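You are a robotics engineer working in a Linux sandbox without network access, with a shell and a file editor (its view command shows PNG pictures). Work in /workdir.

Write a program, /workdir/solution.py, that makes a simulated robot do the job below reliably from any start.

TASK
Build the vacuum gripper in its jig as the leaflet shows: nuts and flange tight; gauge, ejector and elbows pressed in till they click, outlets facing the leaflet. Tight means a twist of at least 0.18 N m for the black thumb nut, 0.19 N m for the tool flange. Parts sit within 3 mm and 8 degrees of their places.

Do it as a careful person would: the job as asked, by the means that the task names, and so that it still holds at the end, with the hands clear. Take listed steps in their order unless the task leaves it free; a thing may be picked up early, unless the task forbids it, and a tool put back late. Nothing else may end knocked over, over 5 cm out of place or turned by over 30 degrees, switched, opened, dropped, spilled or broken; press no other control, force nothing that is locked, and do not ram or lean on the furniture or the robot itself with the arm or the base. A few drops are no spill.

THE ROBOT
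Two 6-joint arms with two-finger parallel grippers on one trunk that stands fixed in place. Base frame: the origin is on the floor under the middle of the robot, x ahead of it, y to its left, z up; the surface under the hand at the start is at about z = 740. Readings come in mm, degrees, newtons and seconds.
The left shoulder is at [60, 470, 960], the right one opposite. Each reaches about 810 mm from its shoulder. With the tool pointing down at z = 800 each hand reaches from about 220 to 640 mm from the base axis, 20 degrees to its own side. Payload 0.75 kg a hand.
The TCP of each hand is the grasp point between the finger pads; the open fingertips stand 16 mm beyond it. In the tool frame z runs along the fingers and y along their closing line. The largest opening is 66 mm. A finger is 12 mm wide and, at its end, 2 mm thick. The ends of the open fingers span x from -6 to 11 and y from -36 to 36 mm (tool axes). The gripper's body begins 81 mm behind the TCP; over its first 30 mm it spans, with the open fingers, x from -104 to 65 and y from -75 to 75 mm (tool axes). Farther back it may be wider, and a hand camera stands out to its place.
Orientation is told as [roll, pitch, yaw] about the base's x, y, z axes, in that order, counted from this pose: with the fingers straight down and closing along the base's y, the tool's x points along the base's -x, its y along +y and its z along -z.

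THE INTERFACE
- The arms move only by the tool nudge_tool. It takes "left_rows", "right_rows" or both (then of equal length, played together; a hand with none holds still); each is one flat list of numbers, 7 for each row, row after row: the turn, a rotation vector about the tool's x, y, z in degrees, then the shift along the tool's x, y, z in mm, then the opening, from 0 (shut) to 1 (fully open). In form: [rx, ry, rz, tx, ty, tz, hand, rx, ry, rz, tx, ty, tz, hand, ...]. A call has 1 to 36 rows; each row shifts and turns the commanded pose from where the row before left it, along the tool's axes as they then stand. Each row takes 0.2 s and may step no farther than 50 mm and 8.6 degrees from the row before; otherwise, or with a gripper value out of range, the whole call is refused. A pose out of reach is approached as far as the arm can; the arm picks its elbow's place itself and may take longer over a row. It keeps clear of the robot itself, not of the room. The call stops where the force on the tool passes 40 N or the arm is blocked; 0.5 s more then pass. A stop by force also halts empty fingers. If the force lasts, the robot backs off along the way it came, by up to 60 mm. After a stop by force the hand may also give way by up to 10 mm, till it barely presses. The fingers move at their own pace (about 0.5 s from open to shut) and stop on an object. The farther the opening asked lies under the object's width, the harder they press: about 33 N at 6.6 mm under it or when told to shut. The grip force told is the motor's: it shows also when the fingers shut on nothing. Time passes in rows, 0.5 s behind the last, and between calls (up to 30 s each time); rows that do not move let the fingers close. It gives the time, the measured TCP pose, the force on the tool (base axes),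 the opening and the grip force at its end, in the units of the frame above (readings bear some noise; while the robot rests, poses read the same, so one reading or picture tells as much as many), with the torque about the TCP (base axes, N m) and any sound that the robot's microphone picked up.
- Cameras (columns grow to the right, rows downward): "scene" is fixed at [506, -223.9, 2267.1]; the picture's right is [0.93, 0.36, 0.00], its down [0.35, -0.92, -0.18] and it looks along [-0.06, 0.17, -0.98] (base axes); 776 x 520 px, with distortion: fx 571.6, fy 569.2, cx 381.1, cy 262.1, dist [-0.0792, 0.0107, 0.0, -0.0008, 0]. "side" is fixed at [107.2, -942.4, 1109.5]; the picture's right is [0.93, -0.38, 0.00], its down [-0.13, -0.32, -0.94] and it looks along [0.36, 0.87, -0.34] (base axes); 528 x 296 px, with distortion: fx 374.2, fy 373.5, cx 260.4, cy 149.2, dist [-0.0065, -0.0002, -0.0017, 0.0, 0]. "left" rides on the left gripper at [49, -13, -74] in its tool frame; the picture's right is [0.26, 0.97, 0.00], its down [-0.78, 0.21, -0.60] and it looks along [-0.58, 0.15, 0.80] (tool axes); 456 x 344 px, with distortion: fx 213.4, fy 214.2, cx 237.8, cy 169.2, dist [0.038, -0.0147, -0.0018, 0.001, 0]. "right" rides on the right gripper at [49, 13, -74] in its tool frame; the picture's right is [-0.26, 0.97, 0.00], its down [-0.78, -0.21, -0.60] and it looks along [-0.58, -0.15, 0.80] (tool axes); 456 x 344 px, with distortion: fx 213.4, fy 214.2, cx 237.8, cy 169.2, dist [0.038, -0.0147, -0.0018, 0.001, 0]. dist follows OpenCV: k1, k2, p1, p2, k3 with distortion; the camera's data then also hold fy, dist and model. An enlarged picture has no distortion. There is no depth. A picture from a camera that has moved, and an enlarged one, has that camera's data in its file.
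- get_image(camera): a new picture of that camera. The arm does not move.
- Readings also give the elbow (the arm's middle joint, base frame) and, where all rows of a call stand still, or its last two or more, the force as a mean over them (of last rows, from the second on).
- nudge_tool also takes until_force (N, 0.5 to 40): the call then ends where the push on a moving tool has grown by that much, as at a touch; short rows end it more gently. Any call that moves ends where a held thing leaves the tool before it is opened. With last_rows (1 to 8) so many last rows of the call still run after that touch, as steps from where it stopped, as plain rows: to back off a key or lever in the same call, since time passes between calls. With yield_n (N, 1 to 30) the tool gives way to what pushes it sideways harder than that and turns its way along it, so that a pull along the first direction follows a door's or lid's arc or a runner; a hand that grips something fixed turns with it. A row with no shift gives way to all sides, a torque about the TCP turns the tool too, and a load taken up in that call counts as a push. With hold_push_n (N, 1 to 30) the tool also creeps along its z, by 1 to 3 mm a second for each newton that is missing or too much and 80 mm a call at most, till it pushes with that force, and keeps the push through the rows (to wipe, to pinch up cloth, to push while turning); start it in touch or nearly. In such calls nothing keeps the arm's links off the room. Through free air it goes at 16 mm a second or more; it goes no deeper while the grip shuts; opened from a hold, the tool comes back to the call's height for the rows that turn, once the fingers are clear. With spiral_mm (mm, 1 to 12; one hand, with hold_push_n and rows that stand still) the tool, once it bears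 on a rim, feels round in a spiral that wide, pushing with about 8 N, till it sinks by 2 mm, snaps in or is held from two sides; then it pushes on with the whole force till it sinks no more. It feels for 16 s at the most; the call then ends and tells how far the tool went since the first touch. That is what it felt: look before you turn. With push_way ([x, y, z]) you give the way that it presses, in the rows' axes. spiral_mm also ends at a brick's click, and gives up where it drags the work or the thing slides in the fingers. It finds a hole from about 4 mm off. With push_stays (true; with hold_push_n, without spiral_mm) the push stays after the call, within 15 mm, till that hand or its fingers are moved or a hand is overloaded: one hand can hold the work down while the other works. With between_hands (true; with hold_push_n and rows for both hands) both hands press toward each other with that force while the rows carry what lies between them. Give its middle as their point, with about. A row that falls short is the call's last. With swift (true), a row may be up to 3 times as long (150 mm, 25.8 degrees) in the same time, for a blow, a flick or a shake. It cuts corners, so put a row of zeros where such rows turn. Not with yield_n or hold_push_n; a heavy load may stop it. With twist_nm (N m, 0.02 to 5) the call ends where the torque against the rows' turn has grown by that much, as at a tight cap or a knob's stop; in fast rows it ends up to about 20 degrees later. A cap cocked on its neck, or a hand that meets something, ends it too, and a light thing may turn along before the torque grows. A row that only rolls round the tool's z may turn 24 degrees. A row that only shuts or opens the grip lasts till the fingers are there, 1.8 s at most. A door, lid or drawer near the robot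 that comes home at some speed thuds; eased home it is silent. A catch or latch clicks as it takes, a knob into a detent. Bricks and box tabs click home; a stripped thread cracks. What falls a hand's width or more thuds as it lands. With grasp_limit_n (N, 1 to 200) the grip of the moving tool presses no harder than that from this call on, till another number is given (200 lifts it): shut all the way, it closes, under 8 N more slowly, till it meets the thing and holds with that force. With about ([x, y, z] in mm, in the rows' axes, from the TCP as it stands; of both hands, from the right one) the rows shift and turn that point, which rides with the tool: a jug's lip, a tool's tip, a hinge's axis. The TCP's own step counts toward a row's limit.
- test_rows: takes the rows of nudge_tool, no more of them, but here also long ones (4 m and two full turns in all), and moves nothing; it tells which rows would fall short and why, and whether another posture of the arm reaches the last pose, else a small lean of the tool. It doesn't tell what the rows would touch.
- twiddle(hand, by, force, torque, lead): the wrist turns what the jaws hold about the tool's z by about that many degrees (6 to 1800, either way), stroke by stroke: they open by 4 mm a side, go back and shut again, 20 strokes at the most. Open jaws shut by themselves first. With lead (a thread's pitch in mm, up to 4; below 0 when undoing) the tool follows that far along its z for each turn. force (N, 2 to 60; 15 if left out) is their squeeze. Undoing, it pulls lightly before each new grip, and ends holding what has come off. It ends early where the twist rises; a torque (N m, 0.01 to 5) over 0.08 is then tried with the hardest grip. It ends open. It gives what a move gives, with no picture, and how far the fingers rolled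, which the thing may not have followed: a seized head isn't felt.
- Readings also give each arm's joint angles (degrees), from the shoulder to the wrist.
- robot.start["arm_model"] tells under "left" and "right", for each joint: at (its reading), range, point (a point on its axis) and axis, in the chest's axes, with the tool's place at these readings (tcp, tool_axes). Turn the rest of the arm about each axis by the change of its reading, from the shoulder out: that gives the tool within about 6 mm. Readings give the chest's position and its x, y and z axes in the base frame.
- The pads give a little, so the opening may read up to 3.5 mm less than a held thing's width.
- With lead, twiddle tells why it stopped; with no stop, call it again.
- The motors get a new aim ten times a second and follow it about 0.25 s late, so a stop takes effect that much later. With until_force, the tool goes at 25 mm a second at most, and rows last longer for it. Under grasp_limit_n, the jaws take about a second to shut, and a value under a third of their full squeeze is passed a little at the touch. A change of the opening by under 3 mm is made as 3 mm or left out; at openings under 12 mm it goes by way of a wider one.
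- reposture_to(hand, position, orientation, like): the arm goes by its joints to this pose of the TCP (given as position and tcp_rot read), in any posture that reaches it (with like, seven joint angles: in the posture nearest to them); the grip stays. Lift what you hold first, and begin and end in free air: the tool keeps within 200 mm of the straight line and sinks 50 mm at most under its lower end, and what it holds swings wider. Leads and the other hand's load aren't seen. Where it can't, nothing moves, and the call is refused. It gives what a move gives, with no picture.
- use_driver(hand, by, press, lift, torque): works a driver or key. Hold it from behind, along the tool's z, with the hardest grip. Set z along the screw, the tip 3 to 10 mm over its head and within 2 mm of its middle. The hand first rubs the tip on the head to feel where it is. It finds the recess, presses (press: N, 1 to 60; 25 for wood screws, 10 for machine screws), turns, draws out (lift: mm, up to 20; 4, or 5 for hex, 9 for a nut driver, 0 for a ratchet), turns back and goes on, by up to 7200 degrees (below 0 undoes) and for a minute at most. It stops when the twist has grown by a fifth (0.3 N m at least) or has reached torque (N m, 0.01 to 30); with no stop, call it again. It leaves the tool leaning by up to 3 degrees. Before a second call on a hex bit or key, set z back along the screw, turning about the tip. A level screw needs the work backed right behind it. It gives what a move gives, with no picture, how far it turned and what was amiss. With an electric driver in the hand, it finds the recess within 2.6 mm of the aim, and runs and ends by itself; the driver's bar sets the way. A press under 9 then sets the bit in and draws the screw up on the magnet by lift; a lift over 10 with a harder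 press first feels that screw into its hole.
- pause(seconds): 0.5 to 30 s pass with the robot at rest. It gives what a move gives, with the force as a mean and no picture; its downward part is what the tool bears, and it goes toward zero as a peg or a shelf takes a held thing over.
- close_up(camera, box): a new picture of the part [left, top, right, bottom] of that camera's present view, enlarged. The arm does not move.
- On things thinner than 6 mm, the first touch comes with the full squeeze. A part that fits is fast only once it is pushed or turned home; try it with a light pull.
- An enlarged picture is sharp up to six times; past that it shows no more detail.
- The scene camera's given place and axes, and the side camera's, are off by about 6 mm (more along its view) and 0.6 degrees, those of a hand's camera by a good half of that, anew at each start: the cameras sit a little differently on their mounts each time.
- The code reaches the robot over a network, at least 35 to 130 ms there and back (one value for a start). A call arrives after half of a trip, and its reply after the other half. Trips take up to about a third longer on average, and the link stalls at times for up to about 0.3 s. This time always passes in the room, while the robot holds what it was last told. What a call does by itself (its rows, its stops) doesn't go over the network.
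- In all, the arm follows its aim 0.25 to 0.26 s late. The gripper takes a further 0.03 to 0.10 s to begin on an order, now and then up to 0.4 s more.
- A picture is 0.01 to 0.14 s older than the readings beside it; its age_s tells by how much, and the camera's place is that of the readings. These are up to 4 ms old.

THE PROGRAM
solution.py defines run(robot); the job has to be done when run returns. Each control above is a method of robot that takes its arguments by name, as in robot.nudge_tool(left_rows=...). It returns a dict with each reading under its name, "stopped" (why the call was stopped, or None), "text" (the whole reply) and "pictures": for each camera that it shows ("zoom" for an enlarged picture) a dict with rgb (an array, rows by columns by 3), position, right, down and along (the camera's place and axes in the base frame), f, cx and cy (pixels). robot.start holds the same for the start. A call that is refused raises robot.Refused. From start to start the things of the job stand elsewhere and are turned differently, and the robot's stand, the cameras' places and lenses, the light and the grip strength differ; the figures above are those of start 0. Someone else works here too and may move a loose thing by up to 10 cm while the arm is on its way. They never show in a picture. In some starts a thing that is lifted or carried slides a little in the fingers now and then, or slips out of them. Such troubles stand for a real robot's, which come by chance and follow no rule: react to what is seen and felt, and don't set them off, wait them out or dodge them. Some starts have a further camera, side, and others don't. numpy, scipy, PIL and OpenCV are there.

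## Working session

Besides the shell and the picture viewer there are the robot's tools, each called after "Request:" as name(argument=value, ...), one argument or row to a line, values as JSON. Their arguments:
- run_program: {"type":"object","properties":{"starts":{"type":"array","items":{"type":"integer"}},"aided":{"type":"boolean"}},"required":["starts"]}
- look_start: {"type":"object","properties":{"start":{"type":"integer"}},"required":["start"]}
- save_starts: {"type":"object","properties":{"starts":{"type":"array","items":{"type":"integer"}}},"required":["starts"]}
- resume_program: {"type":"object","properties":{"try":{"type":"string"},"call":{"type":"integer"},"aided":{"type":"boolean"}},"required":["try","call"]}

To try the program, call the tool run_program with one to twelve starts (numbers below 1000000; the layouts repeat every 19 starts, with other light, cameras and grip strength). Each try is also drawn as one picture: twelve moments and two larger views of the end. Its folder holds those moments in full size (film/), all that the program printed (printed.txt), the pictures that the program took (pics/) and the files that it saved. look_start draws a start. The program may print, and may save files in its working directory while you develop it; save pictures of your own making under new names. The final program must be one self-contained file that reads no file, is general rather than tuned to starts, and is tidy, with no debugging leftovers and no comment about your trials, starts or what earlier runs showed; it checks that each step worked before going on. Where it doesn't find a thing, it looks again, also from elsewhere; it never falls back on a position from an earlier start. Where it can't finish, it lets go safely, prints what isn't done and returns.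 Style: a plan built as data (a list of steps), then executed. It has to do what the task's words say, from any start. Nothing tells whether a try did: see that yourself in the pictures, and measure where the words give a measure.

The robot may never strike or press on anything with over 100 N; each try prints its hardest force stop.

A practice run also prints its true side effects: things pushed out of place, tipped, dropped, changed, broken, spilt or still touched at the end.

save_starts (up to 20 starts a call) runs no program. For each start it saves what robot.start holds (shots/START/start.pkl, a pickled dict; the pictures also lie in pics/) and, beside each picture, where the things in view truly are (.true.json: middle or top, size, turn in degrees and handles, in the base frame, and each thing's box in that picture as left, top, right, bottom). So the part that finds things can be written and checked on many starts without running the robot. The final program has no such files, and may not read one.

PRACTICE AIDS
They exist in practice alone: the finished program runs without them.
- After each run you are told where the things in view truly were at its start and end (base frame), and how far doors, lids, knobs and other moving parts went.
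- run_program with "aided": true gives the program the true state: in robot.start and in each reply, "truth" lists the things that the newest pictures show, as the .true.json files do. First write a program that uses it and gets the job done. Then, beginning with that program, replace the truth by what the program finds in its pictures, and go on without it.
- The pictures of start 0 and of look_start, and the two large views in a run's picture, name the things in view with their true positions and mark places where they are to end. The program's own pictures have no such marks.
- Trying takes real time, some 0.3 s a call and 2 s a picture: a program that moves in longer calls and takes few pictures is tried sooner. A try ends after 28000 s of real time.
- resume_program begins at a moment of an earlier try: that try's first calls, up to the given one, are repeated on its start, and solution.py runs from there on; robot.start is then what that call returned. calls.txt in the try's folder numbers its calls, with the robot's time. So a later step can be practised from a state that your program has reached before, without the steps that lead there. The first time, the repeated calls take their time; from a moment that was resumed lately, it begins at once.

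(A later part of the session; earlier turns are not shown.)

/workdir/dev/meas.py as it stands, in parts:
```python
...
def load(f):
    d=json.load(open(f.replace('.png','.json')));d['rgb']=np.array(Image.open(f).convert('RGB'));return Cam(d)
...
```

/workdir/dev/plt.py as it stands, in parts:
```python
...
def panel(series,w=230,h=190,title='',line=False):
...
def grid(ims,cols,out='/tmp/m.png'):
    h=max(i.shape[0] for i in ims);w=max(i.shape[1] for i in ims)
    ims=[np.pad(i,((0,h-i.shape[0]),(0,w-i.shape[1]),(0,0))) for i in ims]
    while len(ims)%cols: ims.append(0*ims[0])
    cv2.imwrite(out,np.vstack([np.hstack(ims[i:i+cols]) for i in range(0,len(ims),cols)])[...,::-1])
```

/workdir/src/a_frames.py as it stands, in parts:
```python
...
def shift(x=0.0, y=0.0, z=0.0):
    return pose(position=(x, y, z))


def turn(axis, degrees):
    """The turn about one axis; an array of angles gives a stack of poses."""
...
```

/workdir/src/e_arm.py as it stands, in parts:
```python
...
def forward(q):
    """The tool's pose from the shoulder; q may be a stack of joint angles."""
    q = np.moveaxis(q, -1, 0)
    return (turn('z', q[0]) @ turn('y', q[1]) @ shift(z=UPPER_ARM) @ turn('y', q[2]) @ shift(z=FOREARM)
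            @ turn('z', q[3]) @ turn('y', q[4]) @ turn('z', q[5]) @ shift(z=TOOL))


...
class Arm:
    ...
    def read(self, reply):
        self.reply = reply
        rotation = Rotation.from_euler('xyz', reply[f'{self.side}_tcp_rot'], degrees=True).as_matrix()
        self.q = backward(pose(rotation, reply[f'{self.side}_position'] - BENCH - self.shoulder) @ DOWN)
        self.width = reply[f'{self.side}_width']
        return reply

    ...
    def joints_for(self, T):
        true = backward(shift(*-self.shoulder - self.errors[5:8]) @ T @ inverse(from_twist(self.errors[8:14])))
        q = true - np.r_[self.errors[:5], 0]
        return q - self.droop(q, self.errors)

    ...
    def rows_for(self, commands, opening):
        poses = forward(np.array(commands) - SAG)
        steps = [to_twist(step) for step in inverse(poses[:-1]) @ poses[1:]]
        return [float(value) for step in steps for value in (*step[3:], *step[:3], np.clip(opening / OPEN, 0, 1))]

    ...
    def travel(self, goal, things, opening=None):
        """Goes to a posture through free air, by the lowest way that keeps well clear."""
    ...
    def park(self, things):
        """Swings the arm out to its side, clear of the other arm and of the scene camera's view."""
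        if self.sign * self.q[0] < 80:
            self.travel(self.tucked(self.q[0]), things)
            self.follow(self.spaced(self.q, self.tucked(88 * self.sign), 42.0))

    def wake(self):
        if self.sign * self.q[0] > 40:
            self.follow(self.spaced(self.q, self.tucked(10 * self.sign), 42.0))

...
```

Request:
run_program(
  starts=[0],
)

```text
start 0: the program ran to its end; ended at 473 s after 269 calls; force stops 0; side effects: none; picture: runs/011_start0/film.png
truly, at the start (base frame, mm): suction plunger middle [691.0, 283.0, 788.0], turned -151.0 degrees; blue spring middle [530.0, 293.0, 756.0], turned -170.0 degrees; suction plunger middle [437.0, 322.0, 788.0], turned 93.0 degrees; blue spring middle [430.0, 544.0, 756.0], turned 105.0 degrees; suction plunger middle [317.0, 191.0, 788.0], turned 164.0 degrees; blue spring middle [313.0, 358.0, 756.0], turned 104.0 degrees; suction plunger middle [258.0, 477.0, 788.0], turned -143.0 degrees; blue spring middle [539.0, 496.0, 756.0], turned -169.0 degrees; vacuum bar middle [542.0, 51.0, 750.0], turned -87.0 degrees; black thumb nut middle [603.0, -385.0, 747.0], turned -18.0 degrees; black thumb nut middle [546.0, -385.0, 747.0], turned -170.0 degrees; black thumb nut middle [238.0, -98.0, 747.0], turned -14.0 degrees; black thumb nut middle [329.0, -146.0, 747.0], turned 163.0 degrees; tool flange middle [323.0, 95.0, 766.0], turned 61.0 degrees; vacuum gauge middle [261.0, -397.0, 763.0], turned 18.0 degrees; vacuum ejector middle [485.0, -184.0, 750.0], turned -41.0 degrees
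truly, at the end (base frame, mm): suction plunger middle [691.0, 283.0, 788.0], turned -151.0 degrees; blue spring middle [530.0, 293.0, 756.0], turned -170.0 degrees; suction plunger middle [437.0, 322.0, 788.0], turned 93.0 degrees; blue spring middle [430.0, 544.0, 756.0], turned 105.0 degrees; suction plunger middle [317.0, 191.0, 788.0], turned 164.0 degrees; blue spring middle [313.0, 358.0, 756.0], turned 104.0 degrees; suction plunger middle [258.0, 477.0, 788.0], turned -143.0 degrees; blue spring middle [539.0, 496.0, 756.0], turned -169.0 degrees; vacuum bar middle [542.0, 51.0, 750.0], turned -87.0 degrees; black thumb nut middle [603.0, -385.0, 747.0], turned -18.0 degrees; black thumb nut middle [546.0, -385.0, 747.0], turned -170.0 degrees; black thumb nut middle [238.0, -98.0, 747.0], turned -14.0 degrees; black thumb nut middle [329.0, -146.0, 747.0], turned 163.0 degrees; tool flange middle [323.0, 95.0, 766.0], turned 61.0 degrees; vacuum gauge middle [261.0, -397.0, 763.0], turned 18.0 degrees; vacuum ejector middle [485.0, -184.0, 750.0], turned -41.0 degrees
```

```bash
cd /workdir; cat runs/011_start0/out.txt | head -24; python3 - <<'E'
import sys; sys.path.insert(0,'/workdir/dev')
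from off import *
R=pickle.load(open('runs/011_start0/close.pkl','rb'))
grid([cv2.resize(v['rgb'],None,fx=.8,fy=.8,interpolation=cv2.INTER_AREA) for k in ('plunger','ejector','elbow','nut','gauge') for v in R[k]],4)
E
```

```text
plunger 2.0 0.6 0.2 | 2.0 0.4 0.3 | 0.9 0.2 0.4 | 1.1 0.2 0.3 | 0.7 -0.5 0.6 | 1.2 -0.0 0.4
plunger 3.9 1.7 0.2 | 1.2 -1.3 0.6 | 0.6 0.9 0.6 | 0.3 -0.7 0.3
plunger 3.3 2.0 0.6 | 1.0 -0.0 0.6 | 0.9 0.2 0.5 | 0.7 -0.1 0.1 | 0.9 0.3 0.2 | 0.7 0.2 0.2
plunger 1.1 1.7 0.4 | 1.3 0.1 0.6 | 1.6 -0.2 0.4 | 1.0 0.1 0.6 | 3.0 -0.3 0.1 | 0.8 -0.2 0.6
spring 2.3 5.3 0.6 | 0.5 0.2 1.0 | 0.8 -0.4 0.8 | 1.1 -0.5 0.2 | 0.5 0.4 0.2 | 0.4 -0.1 0.3
spring 2.8 -0.6 0.4 | 1.2 1.3 0.4 | 1.6 -0.9 0.5 | 0.8 -0.7 0.5 | 2.1 0.3 0.5 | 0.6 1.5 0.8
spring 0.5 2.0 0.6 | 0.2 -0.4 0.5
spring 4.7 0.7 0.3 | 0.7 0.3 0.3 | 1.0 0.4 0.4 | 1.1 0.7 0.6 | 1.8 -0.2 0.5 | 2.3 -0.7 0.3
flange 4.3 2.5 0.5 | 1.9 1.1 0.3 | 1.2 0.6 0.3 | 1.0 -1.4 0.3 | 0.1 0.1 0.4
flange 2.0 1.5 0.3 | 1.7 1.4 0.1 | 0.7 -0.7 0.5 | 1.9 -1.5 0.6 | 1.2 -1.3 0.2 | 0.7 -0.9 0.4
flange 1.0 -3.6 0.5 | 1.1 1.5 0.1 | 0.7 0.3 0.4 | 1.0 -1.0 0.2 | 1.0 -1.6 0.6 | 0.7 0.2 0.7
flange 1.8 -2.9 0.6 | 1.9 3.1 0.7 | 2.4 -1.7 0.4 | 1.3 1.4 0.4 | 1.9 0.5 0.9 | 0.5 1.7 0.4
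bar 1.1 -0.1 0.3 | 1.1 -0.2 0.3 | 0.5 0.1 0.3 | 1.4 0.6 0.3 | 0.2 2.3 0.5 | 3.1 1.7 1.0
bar 1.2 -1.7 0.6 | 1.0 -2.3 0.3 | 2.5 2.5 0.9 | 1.9 -0.9 0.2 | 0.6 2.9 0.3 | 1.2 3.0 0.6
bar 1.2 -2.8 0.3 | 1.1 -1.3 0.4 | 0.6 -0.9 0.6 | 0.8 0.6 0.8 | 0.6 0.5 0.3 | 0.3 -0.3 0.2
bar 0.7 2.1 0.1 | 0.4 2.0 0.4 | 1.0 1.8 0.4 | 0.1 -3.7 0.1 | 2.4 -0.8 0.3 | 1.2 0.6 0.4
jig 0.3 -0.8 0.3
jig 0.6 -1.1 0.1 | 0.7 0.1 0.4 | 0.9 0.4 0.4 | 0.4 -0.2 0.7 | 2.2 0.1 0.3 | 0.5 -0.2 0.4
jig 2.1 -3.9 0.5 | 1.5 0.8 0.1 | 1.5 0.5 0.3 | 0.8 0.3 0.3 | 0.3 0.1 0.5
jig 0.1 0.3 0.3
nut 5.1 7.6 0.9 | 1.7 0.6 0.4 | 1.0 -0.2 0.3 | 0.2 -0.5 0.4
nut 2.9 0.2 0.1 | 1.1 1.6 0.6 | 0.7 -0.1 0.5 | 1.2 0.1 0.0 | 0.4 -0.2 0.4 | 0.7 -0.4 0.5
nut 3.4 0.2 0.4 | 0.4 -0.2 0.8 | 1.8 0.6 0.5 | 0.8 0.3 0.9 | 0.5 0.0 0.2 | 0.5 0.0 0.2
nut 2.3 0.2 0.3 | 0.7 1.0 0.3 | 0.8 -0.0 0.2 | 2.0 -0.1 0.5 | 0.8 -0.3 0.3 | 0.7 -0.3 0.3
```

View /tmp/m.png

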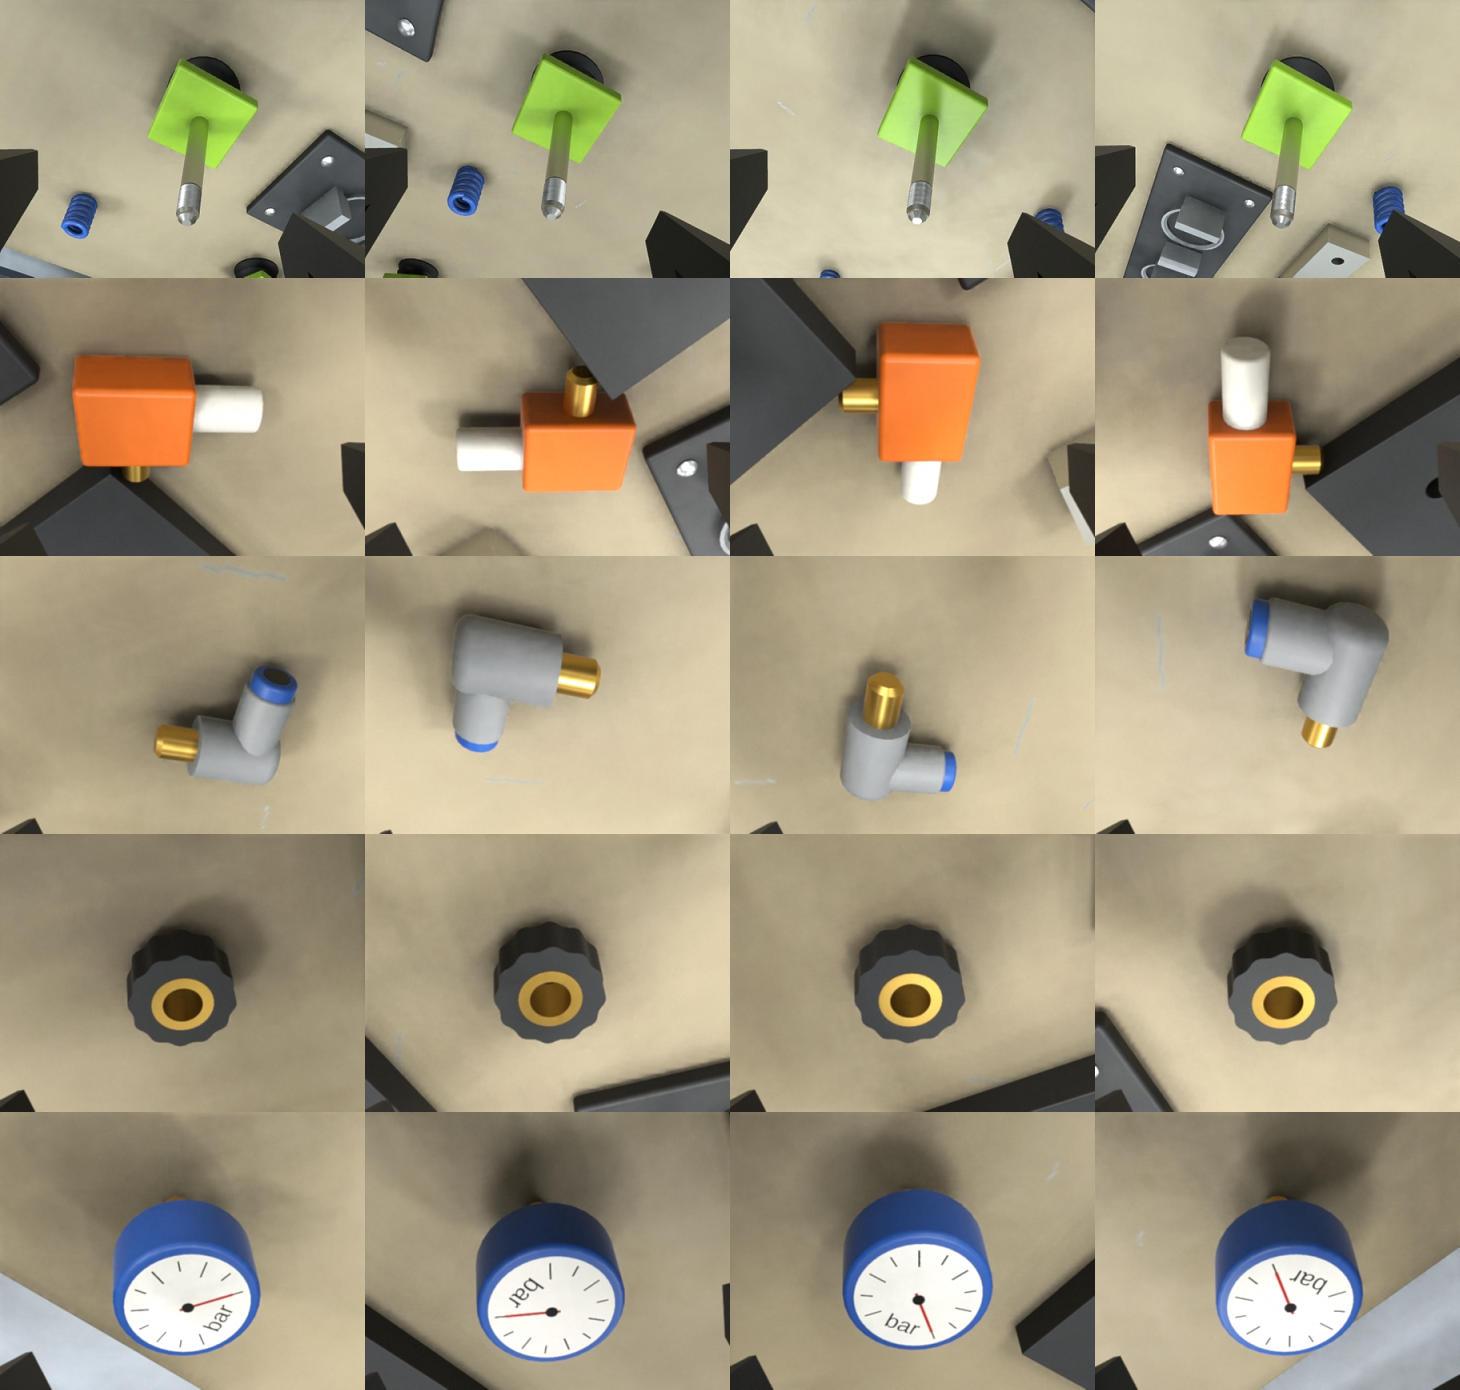

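```bash
cd /workdir
cat > solution.py <<'E'
import sys; sys.path.insert(0,'/workdir/dev')
from off import *
def run(robot):
    L=Arm(robot,'left');L.park([]);a=Arm(robot,'right');a.park([]);a.wake()
    H=shift(*a.shoulder[:2])@turn('z',25)@shift(520,0,150)@DOWN
    q0=a.joints_for(H);a.travel(q0,[]);cmd=q0+a.lead;out=[]
    def go(c):
        nonlocal cmd
        r=a.read(robot.nudge_tool(right_rows=a.rows_for([cmd,c],66)));cmd=c;return r
    for j in range(6):
        base=cmd.copy();amp=(1.,2.,1.6,1.2,1.,1.2)[j]
        for s in np.r_[np.linspace(0,amp,9)[1:],np.linspace(amp,-amp,25)[1:],np.linspace(-amp,amp*.6,20)[1:],0]:
            r=go(base+s*np.eye(6)[j]);out.append((j,s,a.q.copy(),r['right_joint angles'],r['right_position']))
    pickle.dump(out,open('ramp.pkl','wb'))
E
```

```text
(no output)
```

Request:
run_program(
  starts=[0],
)

```text
start 0: the program ran to its end; ended at 268 s after 318 calls; force stops 0; side effects: none; picture: runs/012_start0/film.png
truly, at the start (base frame, mm): suction plunger middle [691.0, 283.0, 788.0], turned -151.0 degrees; blue spring middle [530.0, 293.0, 756.0], turned -170.0 degrees; suction plunger middle [437.0, 322.0, 788.0], turned 93.0 degrees; blue spring middle [430.0, 544.0, 756.0], turned 105.0 degrees; suction plunger middle [317.0, 191.0, 788.0], turned 164.0 degrees; blue spring middle [313.0, 358.0, 756.0], turned 104.0 degrees; suction plunger middle [258.0, 477.0, 788.0], turned -143.0 degrees; blue spring middle [539.0, 496.0, 756.0], turned -169.0 degrees; vacuum bar middle [542.0, 51.0, 750.0], turned -87.0 degrees; black thumb nut middle [603.0, -385.0, 747.0], turned -18.0 degrees; black thumb nut middle [546.0, -385.0, 747.0], turned -170.0 degrees; black thumb nut middle [238.0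, -98.0, 747.0], turned -14.0 degrees; black thumb nut middle [329.0, -146.0, 747.0], turned 163.0 degrees; tool flange middle [323.0, 95.0, 766.0], turned 61.0 degrees; vacuum gauge middle [261.0, -397.0, 763.0], turned 18.0 degrees; vacuum ejector middle [485.0, -184.0, 750.0], turned -41.0 degrees
truly, at the end (base frame, mm): suction plunger middle [691.0, 283.0, 788.0], turned -151.0 degrees; blue spring middle [530.0, 293.0, 756.0], turned -170.0 degrees; suction plunger middle [437.0, 322.0, 788.0], turned 93.0 degrees; blue spring middle [430.0, 544.0, 756.0], turned 105.0 degrees; suction plunger middle [317.0, 191.0, 788.0], turned 164.0 degrees; blue spring middle [313.0, 358.0, 756.0], turned 104.0 degrees; suction plunger middle [258.0, 477.0, 788.0], turned -143.0 degrees; blue spring middle [539.0, 496.0, 756.0], turned -169.0 degrees; vacuum bar middle [542.0, 51.0, 750.0], turned -87.0 degrees; black thumb nut middle [603.0, -385.0, 747.0], turned -18.0 degrees; black thumb nut middle [546.0, -385.0, 747.0], turned -170.0 degrees; black thumb nut middle [238.0, -98.0, 747.0], turned -14.0 degrees; black thumb nut middle [329.0, -146.0, 747.0], turned 163.0 degrees; tool flange middle [323.0, 95.0, 766.0], turned 61.0 degrees; vacuum gauge middle [261.0, -397.0, 763.0], turned 18.0 degrees; vacuum ejector middle [485.0, -184.0, 750.0], turned -41.0 degrees
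```

```bash
cd /workdir; python3 - <<'E'
import sys; sys.path.insert(0,'/workdir/dev')
from off import *
out=pickle.load(open('runs/012_start0/ramp.pkl','rb'));ims=[];ims2=[]
for j in range(6):
    o=[x for x in out if x[0]==j];s=np.array([x[1] for x in o]);q=np.array([x[2] for x in o]);r=np.array([x[3] for x in o])[:,[0,1,3,4,5,6]]
    ims.append(panel([(s,q[:,j]-q[0,j]),(s,r[:,j]-r[0,j])],440,330,f'j{j}',True))
    print(j,'others ptp',np.ptp(q,axis=0))
grid(ims,3)
E
```

```text
0 others ptp [1.52 0.23 0.44 0.22 0.6  0.33]
1 others ptp [0.17 2.75 0.57 0.25 0.91 0.34]
2 others ptp [0.08 0.44 2.38 0.24 1.05 0.14]
3 others ptp [0.07 0.15 0.51 2.39 0.59 0.25]
4 others ptp [0.08 0.12 0.3  0.33 2.14 0.13]
5 others ptp [0.1  0.24 0.47 0.31 0.71 1.74]
```

View /tmp/m.png

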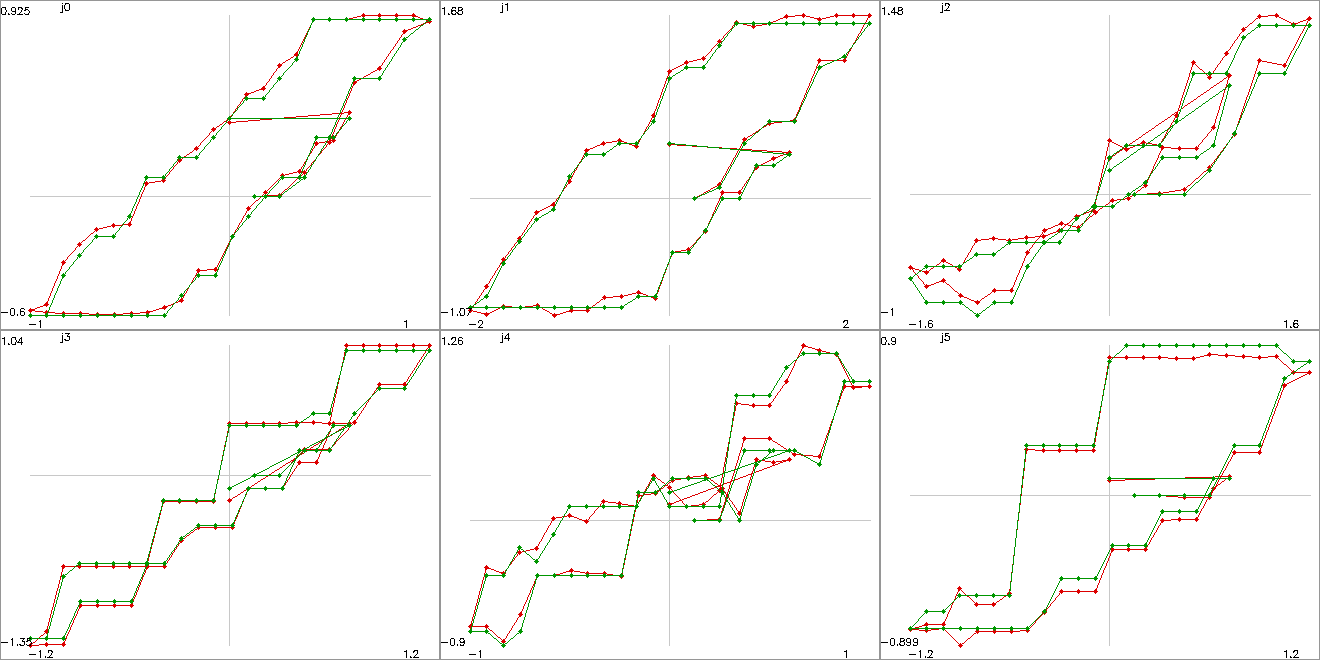

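```bash
cd /workdir; python3 - <<'E'
import sys; sys.path.insert(0,'/workdir/dev')
from off import *
out=pickle.load(open('runs/012_start0/ramp.pkl','rb'));ims=[]
q0=out[0][2]
Rz=turn('z',-25)[:3,:3]
for j in range(6):
    o=[x for x in out if x[0]==j];s=np.array([x[1] for x in o]);q=np.array([x[2] for x in o]);P=np.array([x[4] for x in o])@Rz.T
    C=forward(q0+s[:,None]*np.eye(6)[j])[:,:3,3]@Rz.T;k=np.arange(len(s))
    ims.append(panel([(k,P[:,i]-P[0,i]) for i in range(3)]+[(k,C[:,i]-C[0,i]) for i in range(3)],440,230,f'j{j} rad/tan/z',True))
    ims.append(panel([(k,q[:,i]-q[0,i]) for i in range(6)]+[(k,s)],440,230,f'j{j} joints',True))
grid(ims[0::2][:3]+ims[1::2][:3]+ims[0::2][3:]+ims[1::2][3:],3)
E
```

```text
(no output)
```

View /tmp/m.png

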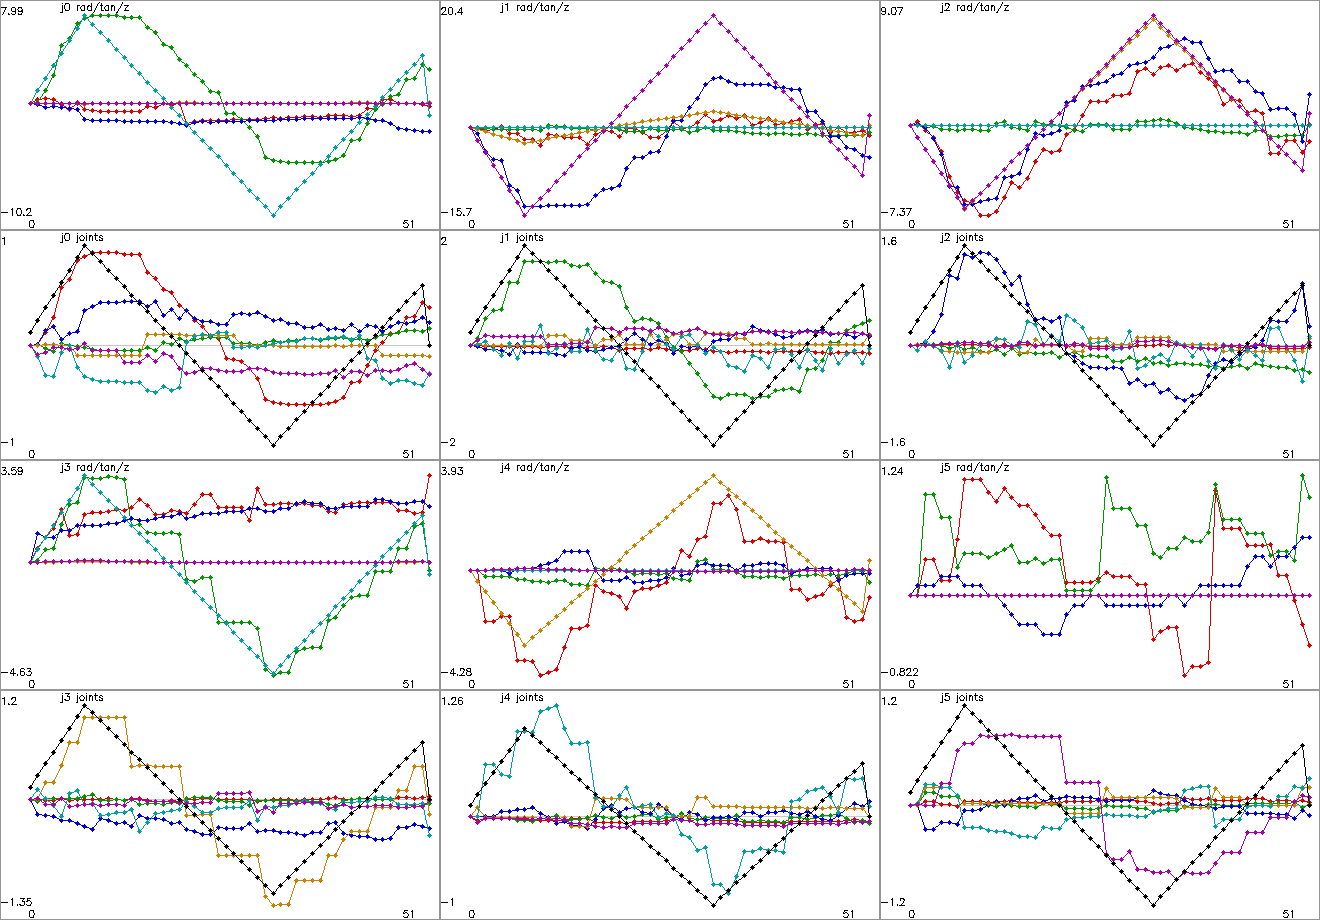

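```bash
cd /workdir; ls; wc -l src/*.py dev/*.py; cat src/a_frames.py src/b_shapes.py
```

```text
dev
mont.py
pics
runs
shots
solution.py
src
start0
   88 src/a_frames.py
  159 src/b_shapes.py
  218 src/c_vision.py
   85 src/d_survey.py
  299 src/e_arm.py
   30 dev/cal1.py
   26 dev/cal2.py
   26 dev/cal3.py
   22 dev/dv.py
   80 dev/edge0.py
   25 dev/kin0.py
   55 dev/lib0.py
   30 dev/meas.py
   22 dev/mos.py
   24 dev/off.py
   19 dev/plt.py
 1208 total
"""Builds the vacuum gripper of the leaflet in its jig.

The scene camera maps the bench. Each arm is then calibrated against the jig with its hand
camera, and every part is measured again before it is gripped, in the fingers and in its place.
Lengths are in mm and angles in degrees. The world frame is the base frame raised to the bench top.
"""
import itertools
from dataclasses import dataclass, field
from functools import lru_cache

import cv2
import numpy as np
from scipy.optimize import least_squares
from scipy.spatial import ConvexHull
from scipy.spatial.transform import Rotation

BENCH = np.array([0.0, 0.0, 740.0])
UP = np.array([0.0, 0.0, 1.0])


class Trouble(Exception):
    """A step did not go as planned and may be tried again."""


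# ---------------------------------------------------------------------------- poses

def pose(rotation=np.eye(3), position=(0, 0, 0)):
    T = np.eye(4)
    T[:3, :3], T[:3, 3] = rotation, position
    return T


def shift(x=0.0, y=0.0, z=0.0):
    return pose(position=(x, y, z))


def turn(axis, degrees):
    """The turn about one axis; an array of angles gives a stack of poses."""
    angle = np.radians(degrees)
    i, j = {'x': (1, 2), 'y': (2, 0), 'z': (0, 1)}[axis]
    T = np.tile(np.eye(4), np.shape(angle) + (1, 1))
    T[..., i, i] = T[..., j, j] = np.cos(angle)
    T[..., j, i], T[..., i, j] = np.sin(angle), -np.sin(angle)
    return T


inverse = np.linalg.inv


def carry(T, points):
    return np.asarray(points, float) @ T[:3, :3].T + T[:3, 3]


def from_twist(twist):
    """The pose for a shift and a rotation vector."""
    return pose(cv2.Rodrigues(np.radians(twist[3:]))[0], twist[:3])


def to_twist(T):
    return np.r_[T[:3, 3], Rotation.from_matrix(T[:3, :3]).as_rotvec(degrees=True)]


def between(A, B, share):
    return A @ from_twist(share * to_twist(inverse(A) @ B))


def heading(vector):
    return np.degrees(np.arctan2(vector[1], vector[0]))


def wrap(degrees, period=360.0):
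    return (degrees + period / 2) % period - period / 2


def tilt(T):
    return np.degrees(np.arccos(np.clip(T[2, 2], -1, 1)))


def norm(vectors):
    return np.linalg.norm(vectors, axis=-1)


def unit(vectors):
    return vectors / (norm(vectors)[..., None] + 1e-9)


DOWN = turn('y', 180)

# ---------------------------------------------------------------------------- shapes

BEIGE = (180, 168, 146)
BLACK, DARK, GREY, LIGHT, WHITE = (35, 35, 35), (80, 80, 83), (150, 152, 156), (220, 220, 218), (240, 242, 248)
METAL = (225, 225, 222)
GREEN, BLUE, ORANGE, BRASS = (150, 200, 70), (55, 95, 190), (245, 135, 70), (205, 160, 75)


class Solid:
    """A convex body. Its steep faces look darker; those of bare metal mirror the bench."""

    def __init__(self, corners, colour):
        self.corners, self.colour = np.array(corners, float), colour
        self.top, self.side = np.array(colour, float), 0.72 * np.array(BEIGE if colour == METAL else colour)
        hull = ConvexHull(self.corners)
        planes = np.unique(hull.equations.round(5) + 0.0, axis=0)
        self.normals, self.offsets = planes[:, :3], -planes[:, 3]
        self.edge_ends, self.edge_normals = [], []
        for face, neighbours in enumerate(hull.neighbors):
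            for k, other in enumerate(neighbours):
                normals = hull.equations[[face, other], :3]
                if other > face and normals[0] @ normals[1] < 0.9999:
                    self.edge_ends.append(self.corners[np.delete(hull.simplices[face], k)])
                    self.edge_normals.append(normals)

    def moved(self, T):
        return Solid(carry(T, self.corners), self.colour)


def box(xs, ys, zs, colour):
    return Solid(list(itertools.product(xs, ys, zs)), colour)


def drum(diameter, zs, colour, at=(0, 0), top=None, sides=24):
    """An upright cylinder, or a cone if it has another diameter at the top."""
    angles = np.arange(sides) * 2 * np.pi / sides
    ring = np.c_[np.cos(angles), np.sin(angles)] / (1 + np.cos(np.pi / sides))
    ends = zip((diameter, top or diameter), zs)
    return Solid(np.vstack([np.c_[ring * size + at, np.full(sides, z)] for size, z in ends]), colour)


def spot(diameter, z, colour, at=(0, 0)):
    """A hole or a round mark on a level face."""
    return drum(diameter, (z - 0.05, z + 0.05), colour, at)


class Shape:
    """A rigid group of solids."""

    def __init__(self, *solids):
        self.solids = solids
        self.bodies = [s for s in solids if np.ptp(s.corners, axis=0).min() > 0.2]
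        self.centres = np.array([s.corners.mean(0) for s in solids])
        self.radii = np.array([norm(s.corners - c).max() for s, c in zip(solids, self.centres)])
        self.corners = np.vstack([s.corners for s in solids])
        self.middle = (self.corners.min(0) + self.corners.max(0)) / 2
        self.radius = norm(self.corners - self.middle).max()
        self.edge_ends = np.vstack([s.edge_ends for s in solids])
        self.edge_normals = np.vstack([s.edge_normals for s in solids])
        self.edge_sharp = self.edge_normals.prod(1).sum(1) < 0.8
        dots = np.vstack([np.linspace(a, b, int(norm(b - a) / 8) + 2) for a, b in self.edge_ends])
        self.skin = dots[np.unique(np.round(dots / 8), axis=0, return_index=True)[1]]


@dataclass(eq=False)
class Thing:
    kind: str
    shape: Shape
    T: np.ndarray

    @property
    def middle(self):
        return carry(self.T, self.shape.middle)

    def at(self, T):
        return Thing(self.kind, self.shape, T)


NESTS = (135, 45, -45, -135)


def jig_shape():
    solids = [box((-40, 40), (-200, 200), (0, 8), DARK)]
    solids += [spot(9, 8.6, LIGHT, at) for at in itertools.product((-27, 27), (-186, 186))]
    for y in NESTS:
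        solids += [drum(50.2, (8, 13.4), GREY, (0, y)), spot(43, 13.4, DARK, (0, y))]
        profile = ((22.5, 8), (31.5, 8), (31.5, 35), (25.5, 35), (22.5, 32))
        solids += [Solid([(x, y + side * u, z) for x in (-15.6, 15.6) for u, z in profile], GREY) for side in (-1, 1)]
    return Shape(*solids)


def bar_shape():
    solids = [box((-20, 20), (-195, 195), (0, 20), METAL), spot(28, 20, (75, 110, 190), (0, 90)), spot(28, 20, ORANGE, (0, -90))]
    solids += [spot(11 if y in NESTS else 10.3, 20.05, BLACK, (0, y)) for y in (*NESTS, 177, 90, 0, -90, -177)]
    return Shape(*solids)


ALONG_X = turn('y', 90)
SHAPES = {
    'jig': jig_shape(),
    'bar': bar_shape(),
    'holder': Shape(box((-80, 80), (-100, 100), (0, 16), DARK)),
    'leaflet': Shape(Solid([(x, y, z) for y in (-211, 211) for x, z in ((0, 0), (150, 262), (185, 0))], LIGHT)),
    'plunger': Shape(drum(40, (0, 8), BLACK, top=24), drum(22, (8, 20), BLACK), box((-22, 22), (-22, 22), (20, 28), GREEN),
                     drum(10, (28, 92), GREY), drum(10, (92, 97), GREY, top=4)),
    'spring': Shape(drum(21, (0, 32), BLUE)),
    'nut': Shape(drum(27.5, (0, 14), BLACK), spot(16, 14, BRASS), spot(10, 14.05, BLACK)),
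    'flange': Shape(drum(10, (0, 12), GREY), drum(26, (12, 40), METAL), drum(50, (40, 52), METAL)),
    'gauge': Shape(drum(10, (0, 12), BRASS), drum(17, (12, 26), BRASS), drum(40, (26, 46), BLUE), spot(35, 46, WHITE)),
    'ejector': Shape(drum(10, (0, 12), BRASS), box((-18, 18), (-10, 10), (12, 40), ORANGE),
                     drum(16, (18, 40), WHITE).moved(shift(z=26) @ ALONG_X)),
    'elbow': Shape(drum(10, (0, 12), BRASS), drum(18, (12, 34), GREY), drum(15, (0, 22), GREY).moved(shift(z=26) @ ALONG_X),
                   drum(14, (22, 26), BLUE).moved(shift(z=26) @ ALONG_X)),
}


FINGER = {'tip': (16.0, -2.5, 7.5, 0.0, 2.0), 'shank': (-22.0, -14.5, 18.0, 3.2, 19.0),
          'knuckle': (-36.0, -26.0, 27.0, 4.5, 25.0), 'root': (-70.0, -22.0, 20.0, 7.0, 26.5)}


@lru_cache(maxsize=None)
def finger_shape(side, first, last):
    """A finger between two of its sections, each given as (z, least x, most x, inner y, outer y)."""
    sections = list(FINGER.values())[first:last + 1]
    return Shape(*(Solid([(x, side * y, s[0]) for s in pair for x in s[1:3] for y in s[3:]], BLACK)
                   for pair in zip(sections, sections[1:])))


def fingers(hand, width, first=0, last=3):
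    return [Thing('finger', finger_shape(side, first, last), hand @ shift(y=side * width / 2)) for side in (-1, 1)]


@lru_cache(maxsize=None)
def gripper_balls(width):
    """Balls (x, y, z, radius) in the hand's frame that fill the gripper and the wrist."""
    balls, sections = [], np.array(list(FINGER.values()))[::-1]
    for z in (15, 11, 6, 0, -7, -15, -24, -35, -48, -60):
        low, high, inner, outer = (np.interp(z, sections[:, 0], sections[:, k]) for k in range(1, 5))
        radius = (outer - inner) / 2
        for x in np.linspace(low + radius, high - radius, 4):
            balls += [(x, side * (width / 2 + inner + radius), z, radius) for side in (-1, 1)]
    balls += [(x, y, -85, 16) for x in (-22, 10) for y in range(-63, 64, 18)]
    balls += [(50, y, -76, 16) for y in (-13, 13)]
    balls += [(x, 0, z, 25) for x, z in ((-55, -122), (-80, -114), (-98, -105))]
    balls += [(-8, 0, z, 44) for z in (-125, -165, -205)]
    return np.array(balls, float)


def clearance(centres, radii, things, limit=60.0):
    """How far balls stay from the things at least, up to the limit."""
    least = limit
    for thing in things:
        near = norm(centres - thing.middle) - radii < thing.shape.radius + least
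        if near.any():
            local = carry(inverse(thing.T), centres[near])
            for solid in thing.shape.bodies:
                least = min(least, ((local @ solid.normals.T - solid.offsets).max(1) - radii[near]).min())
    return least
```

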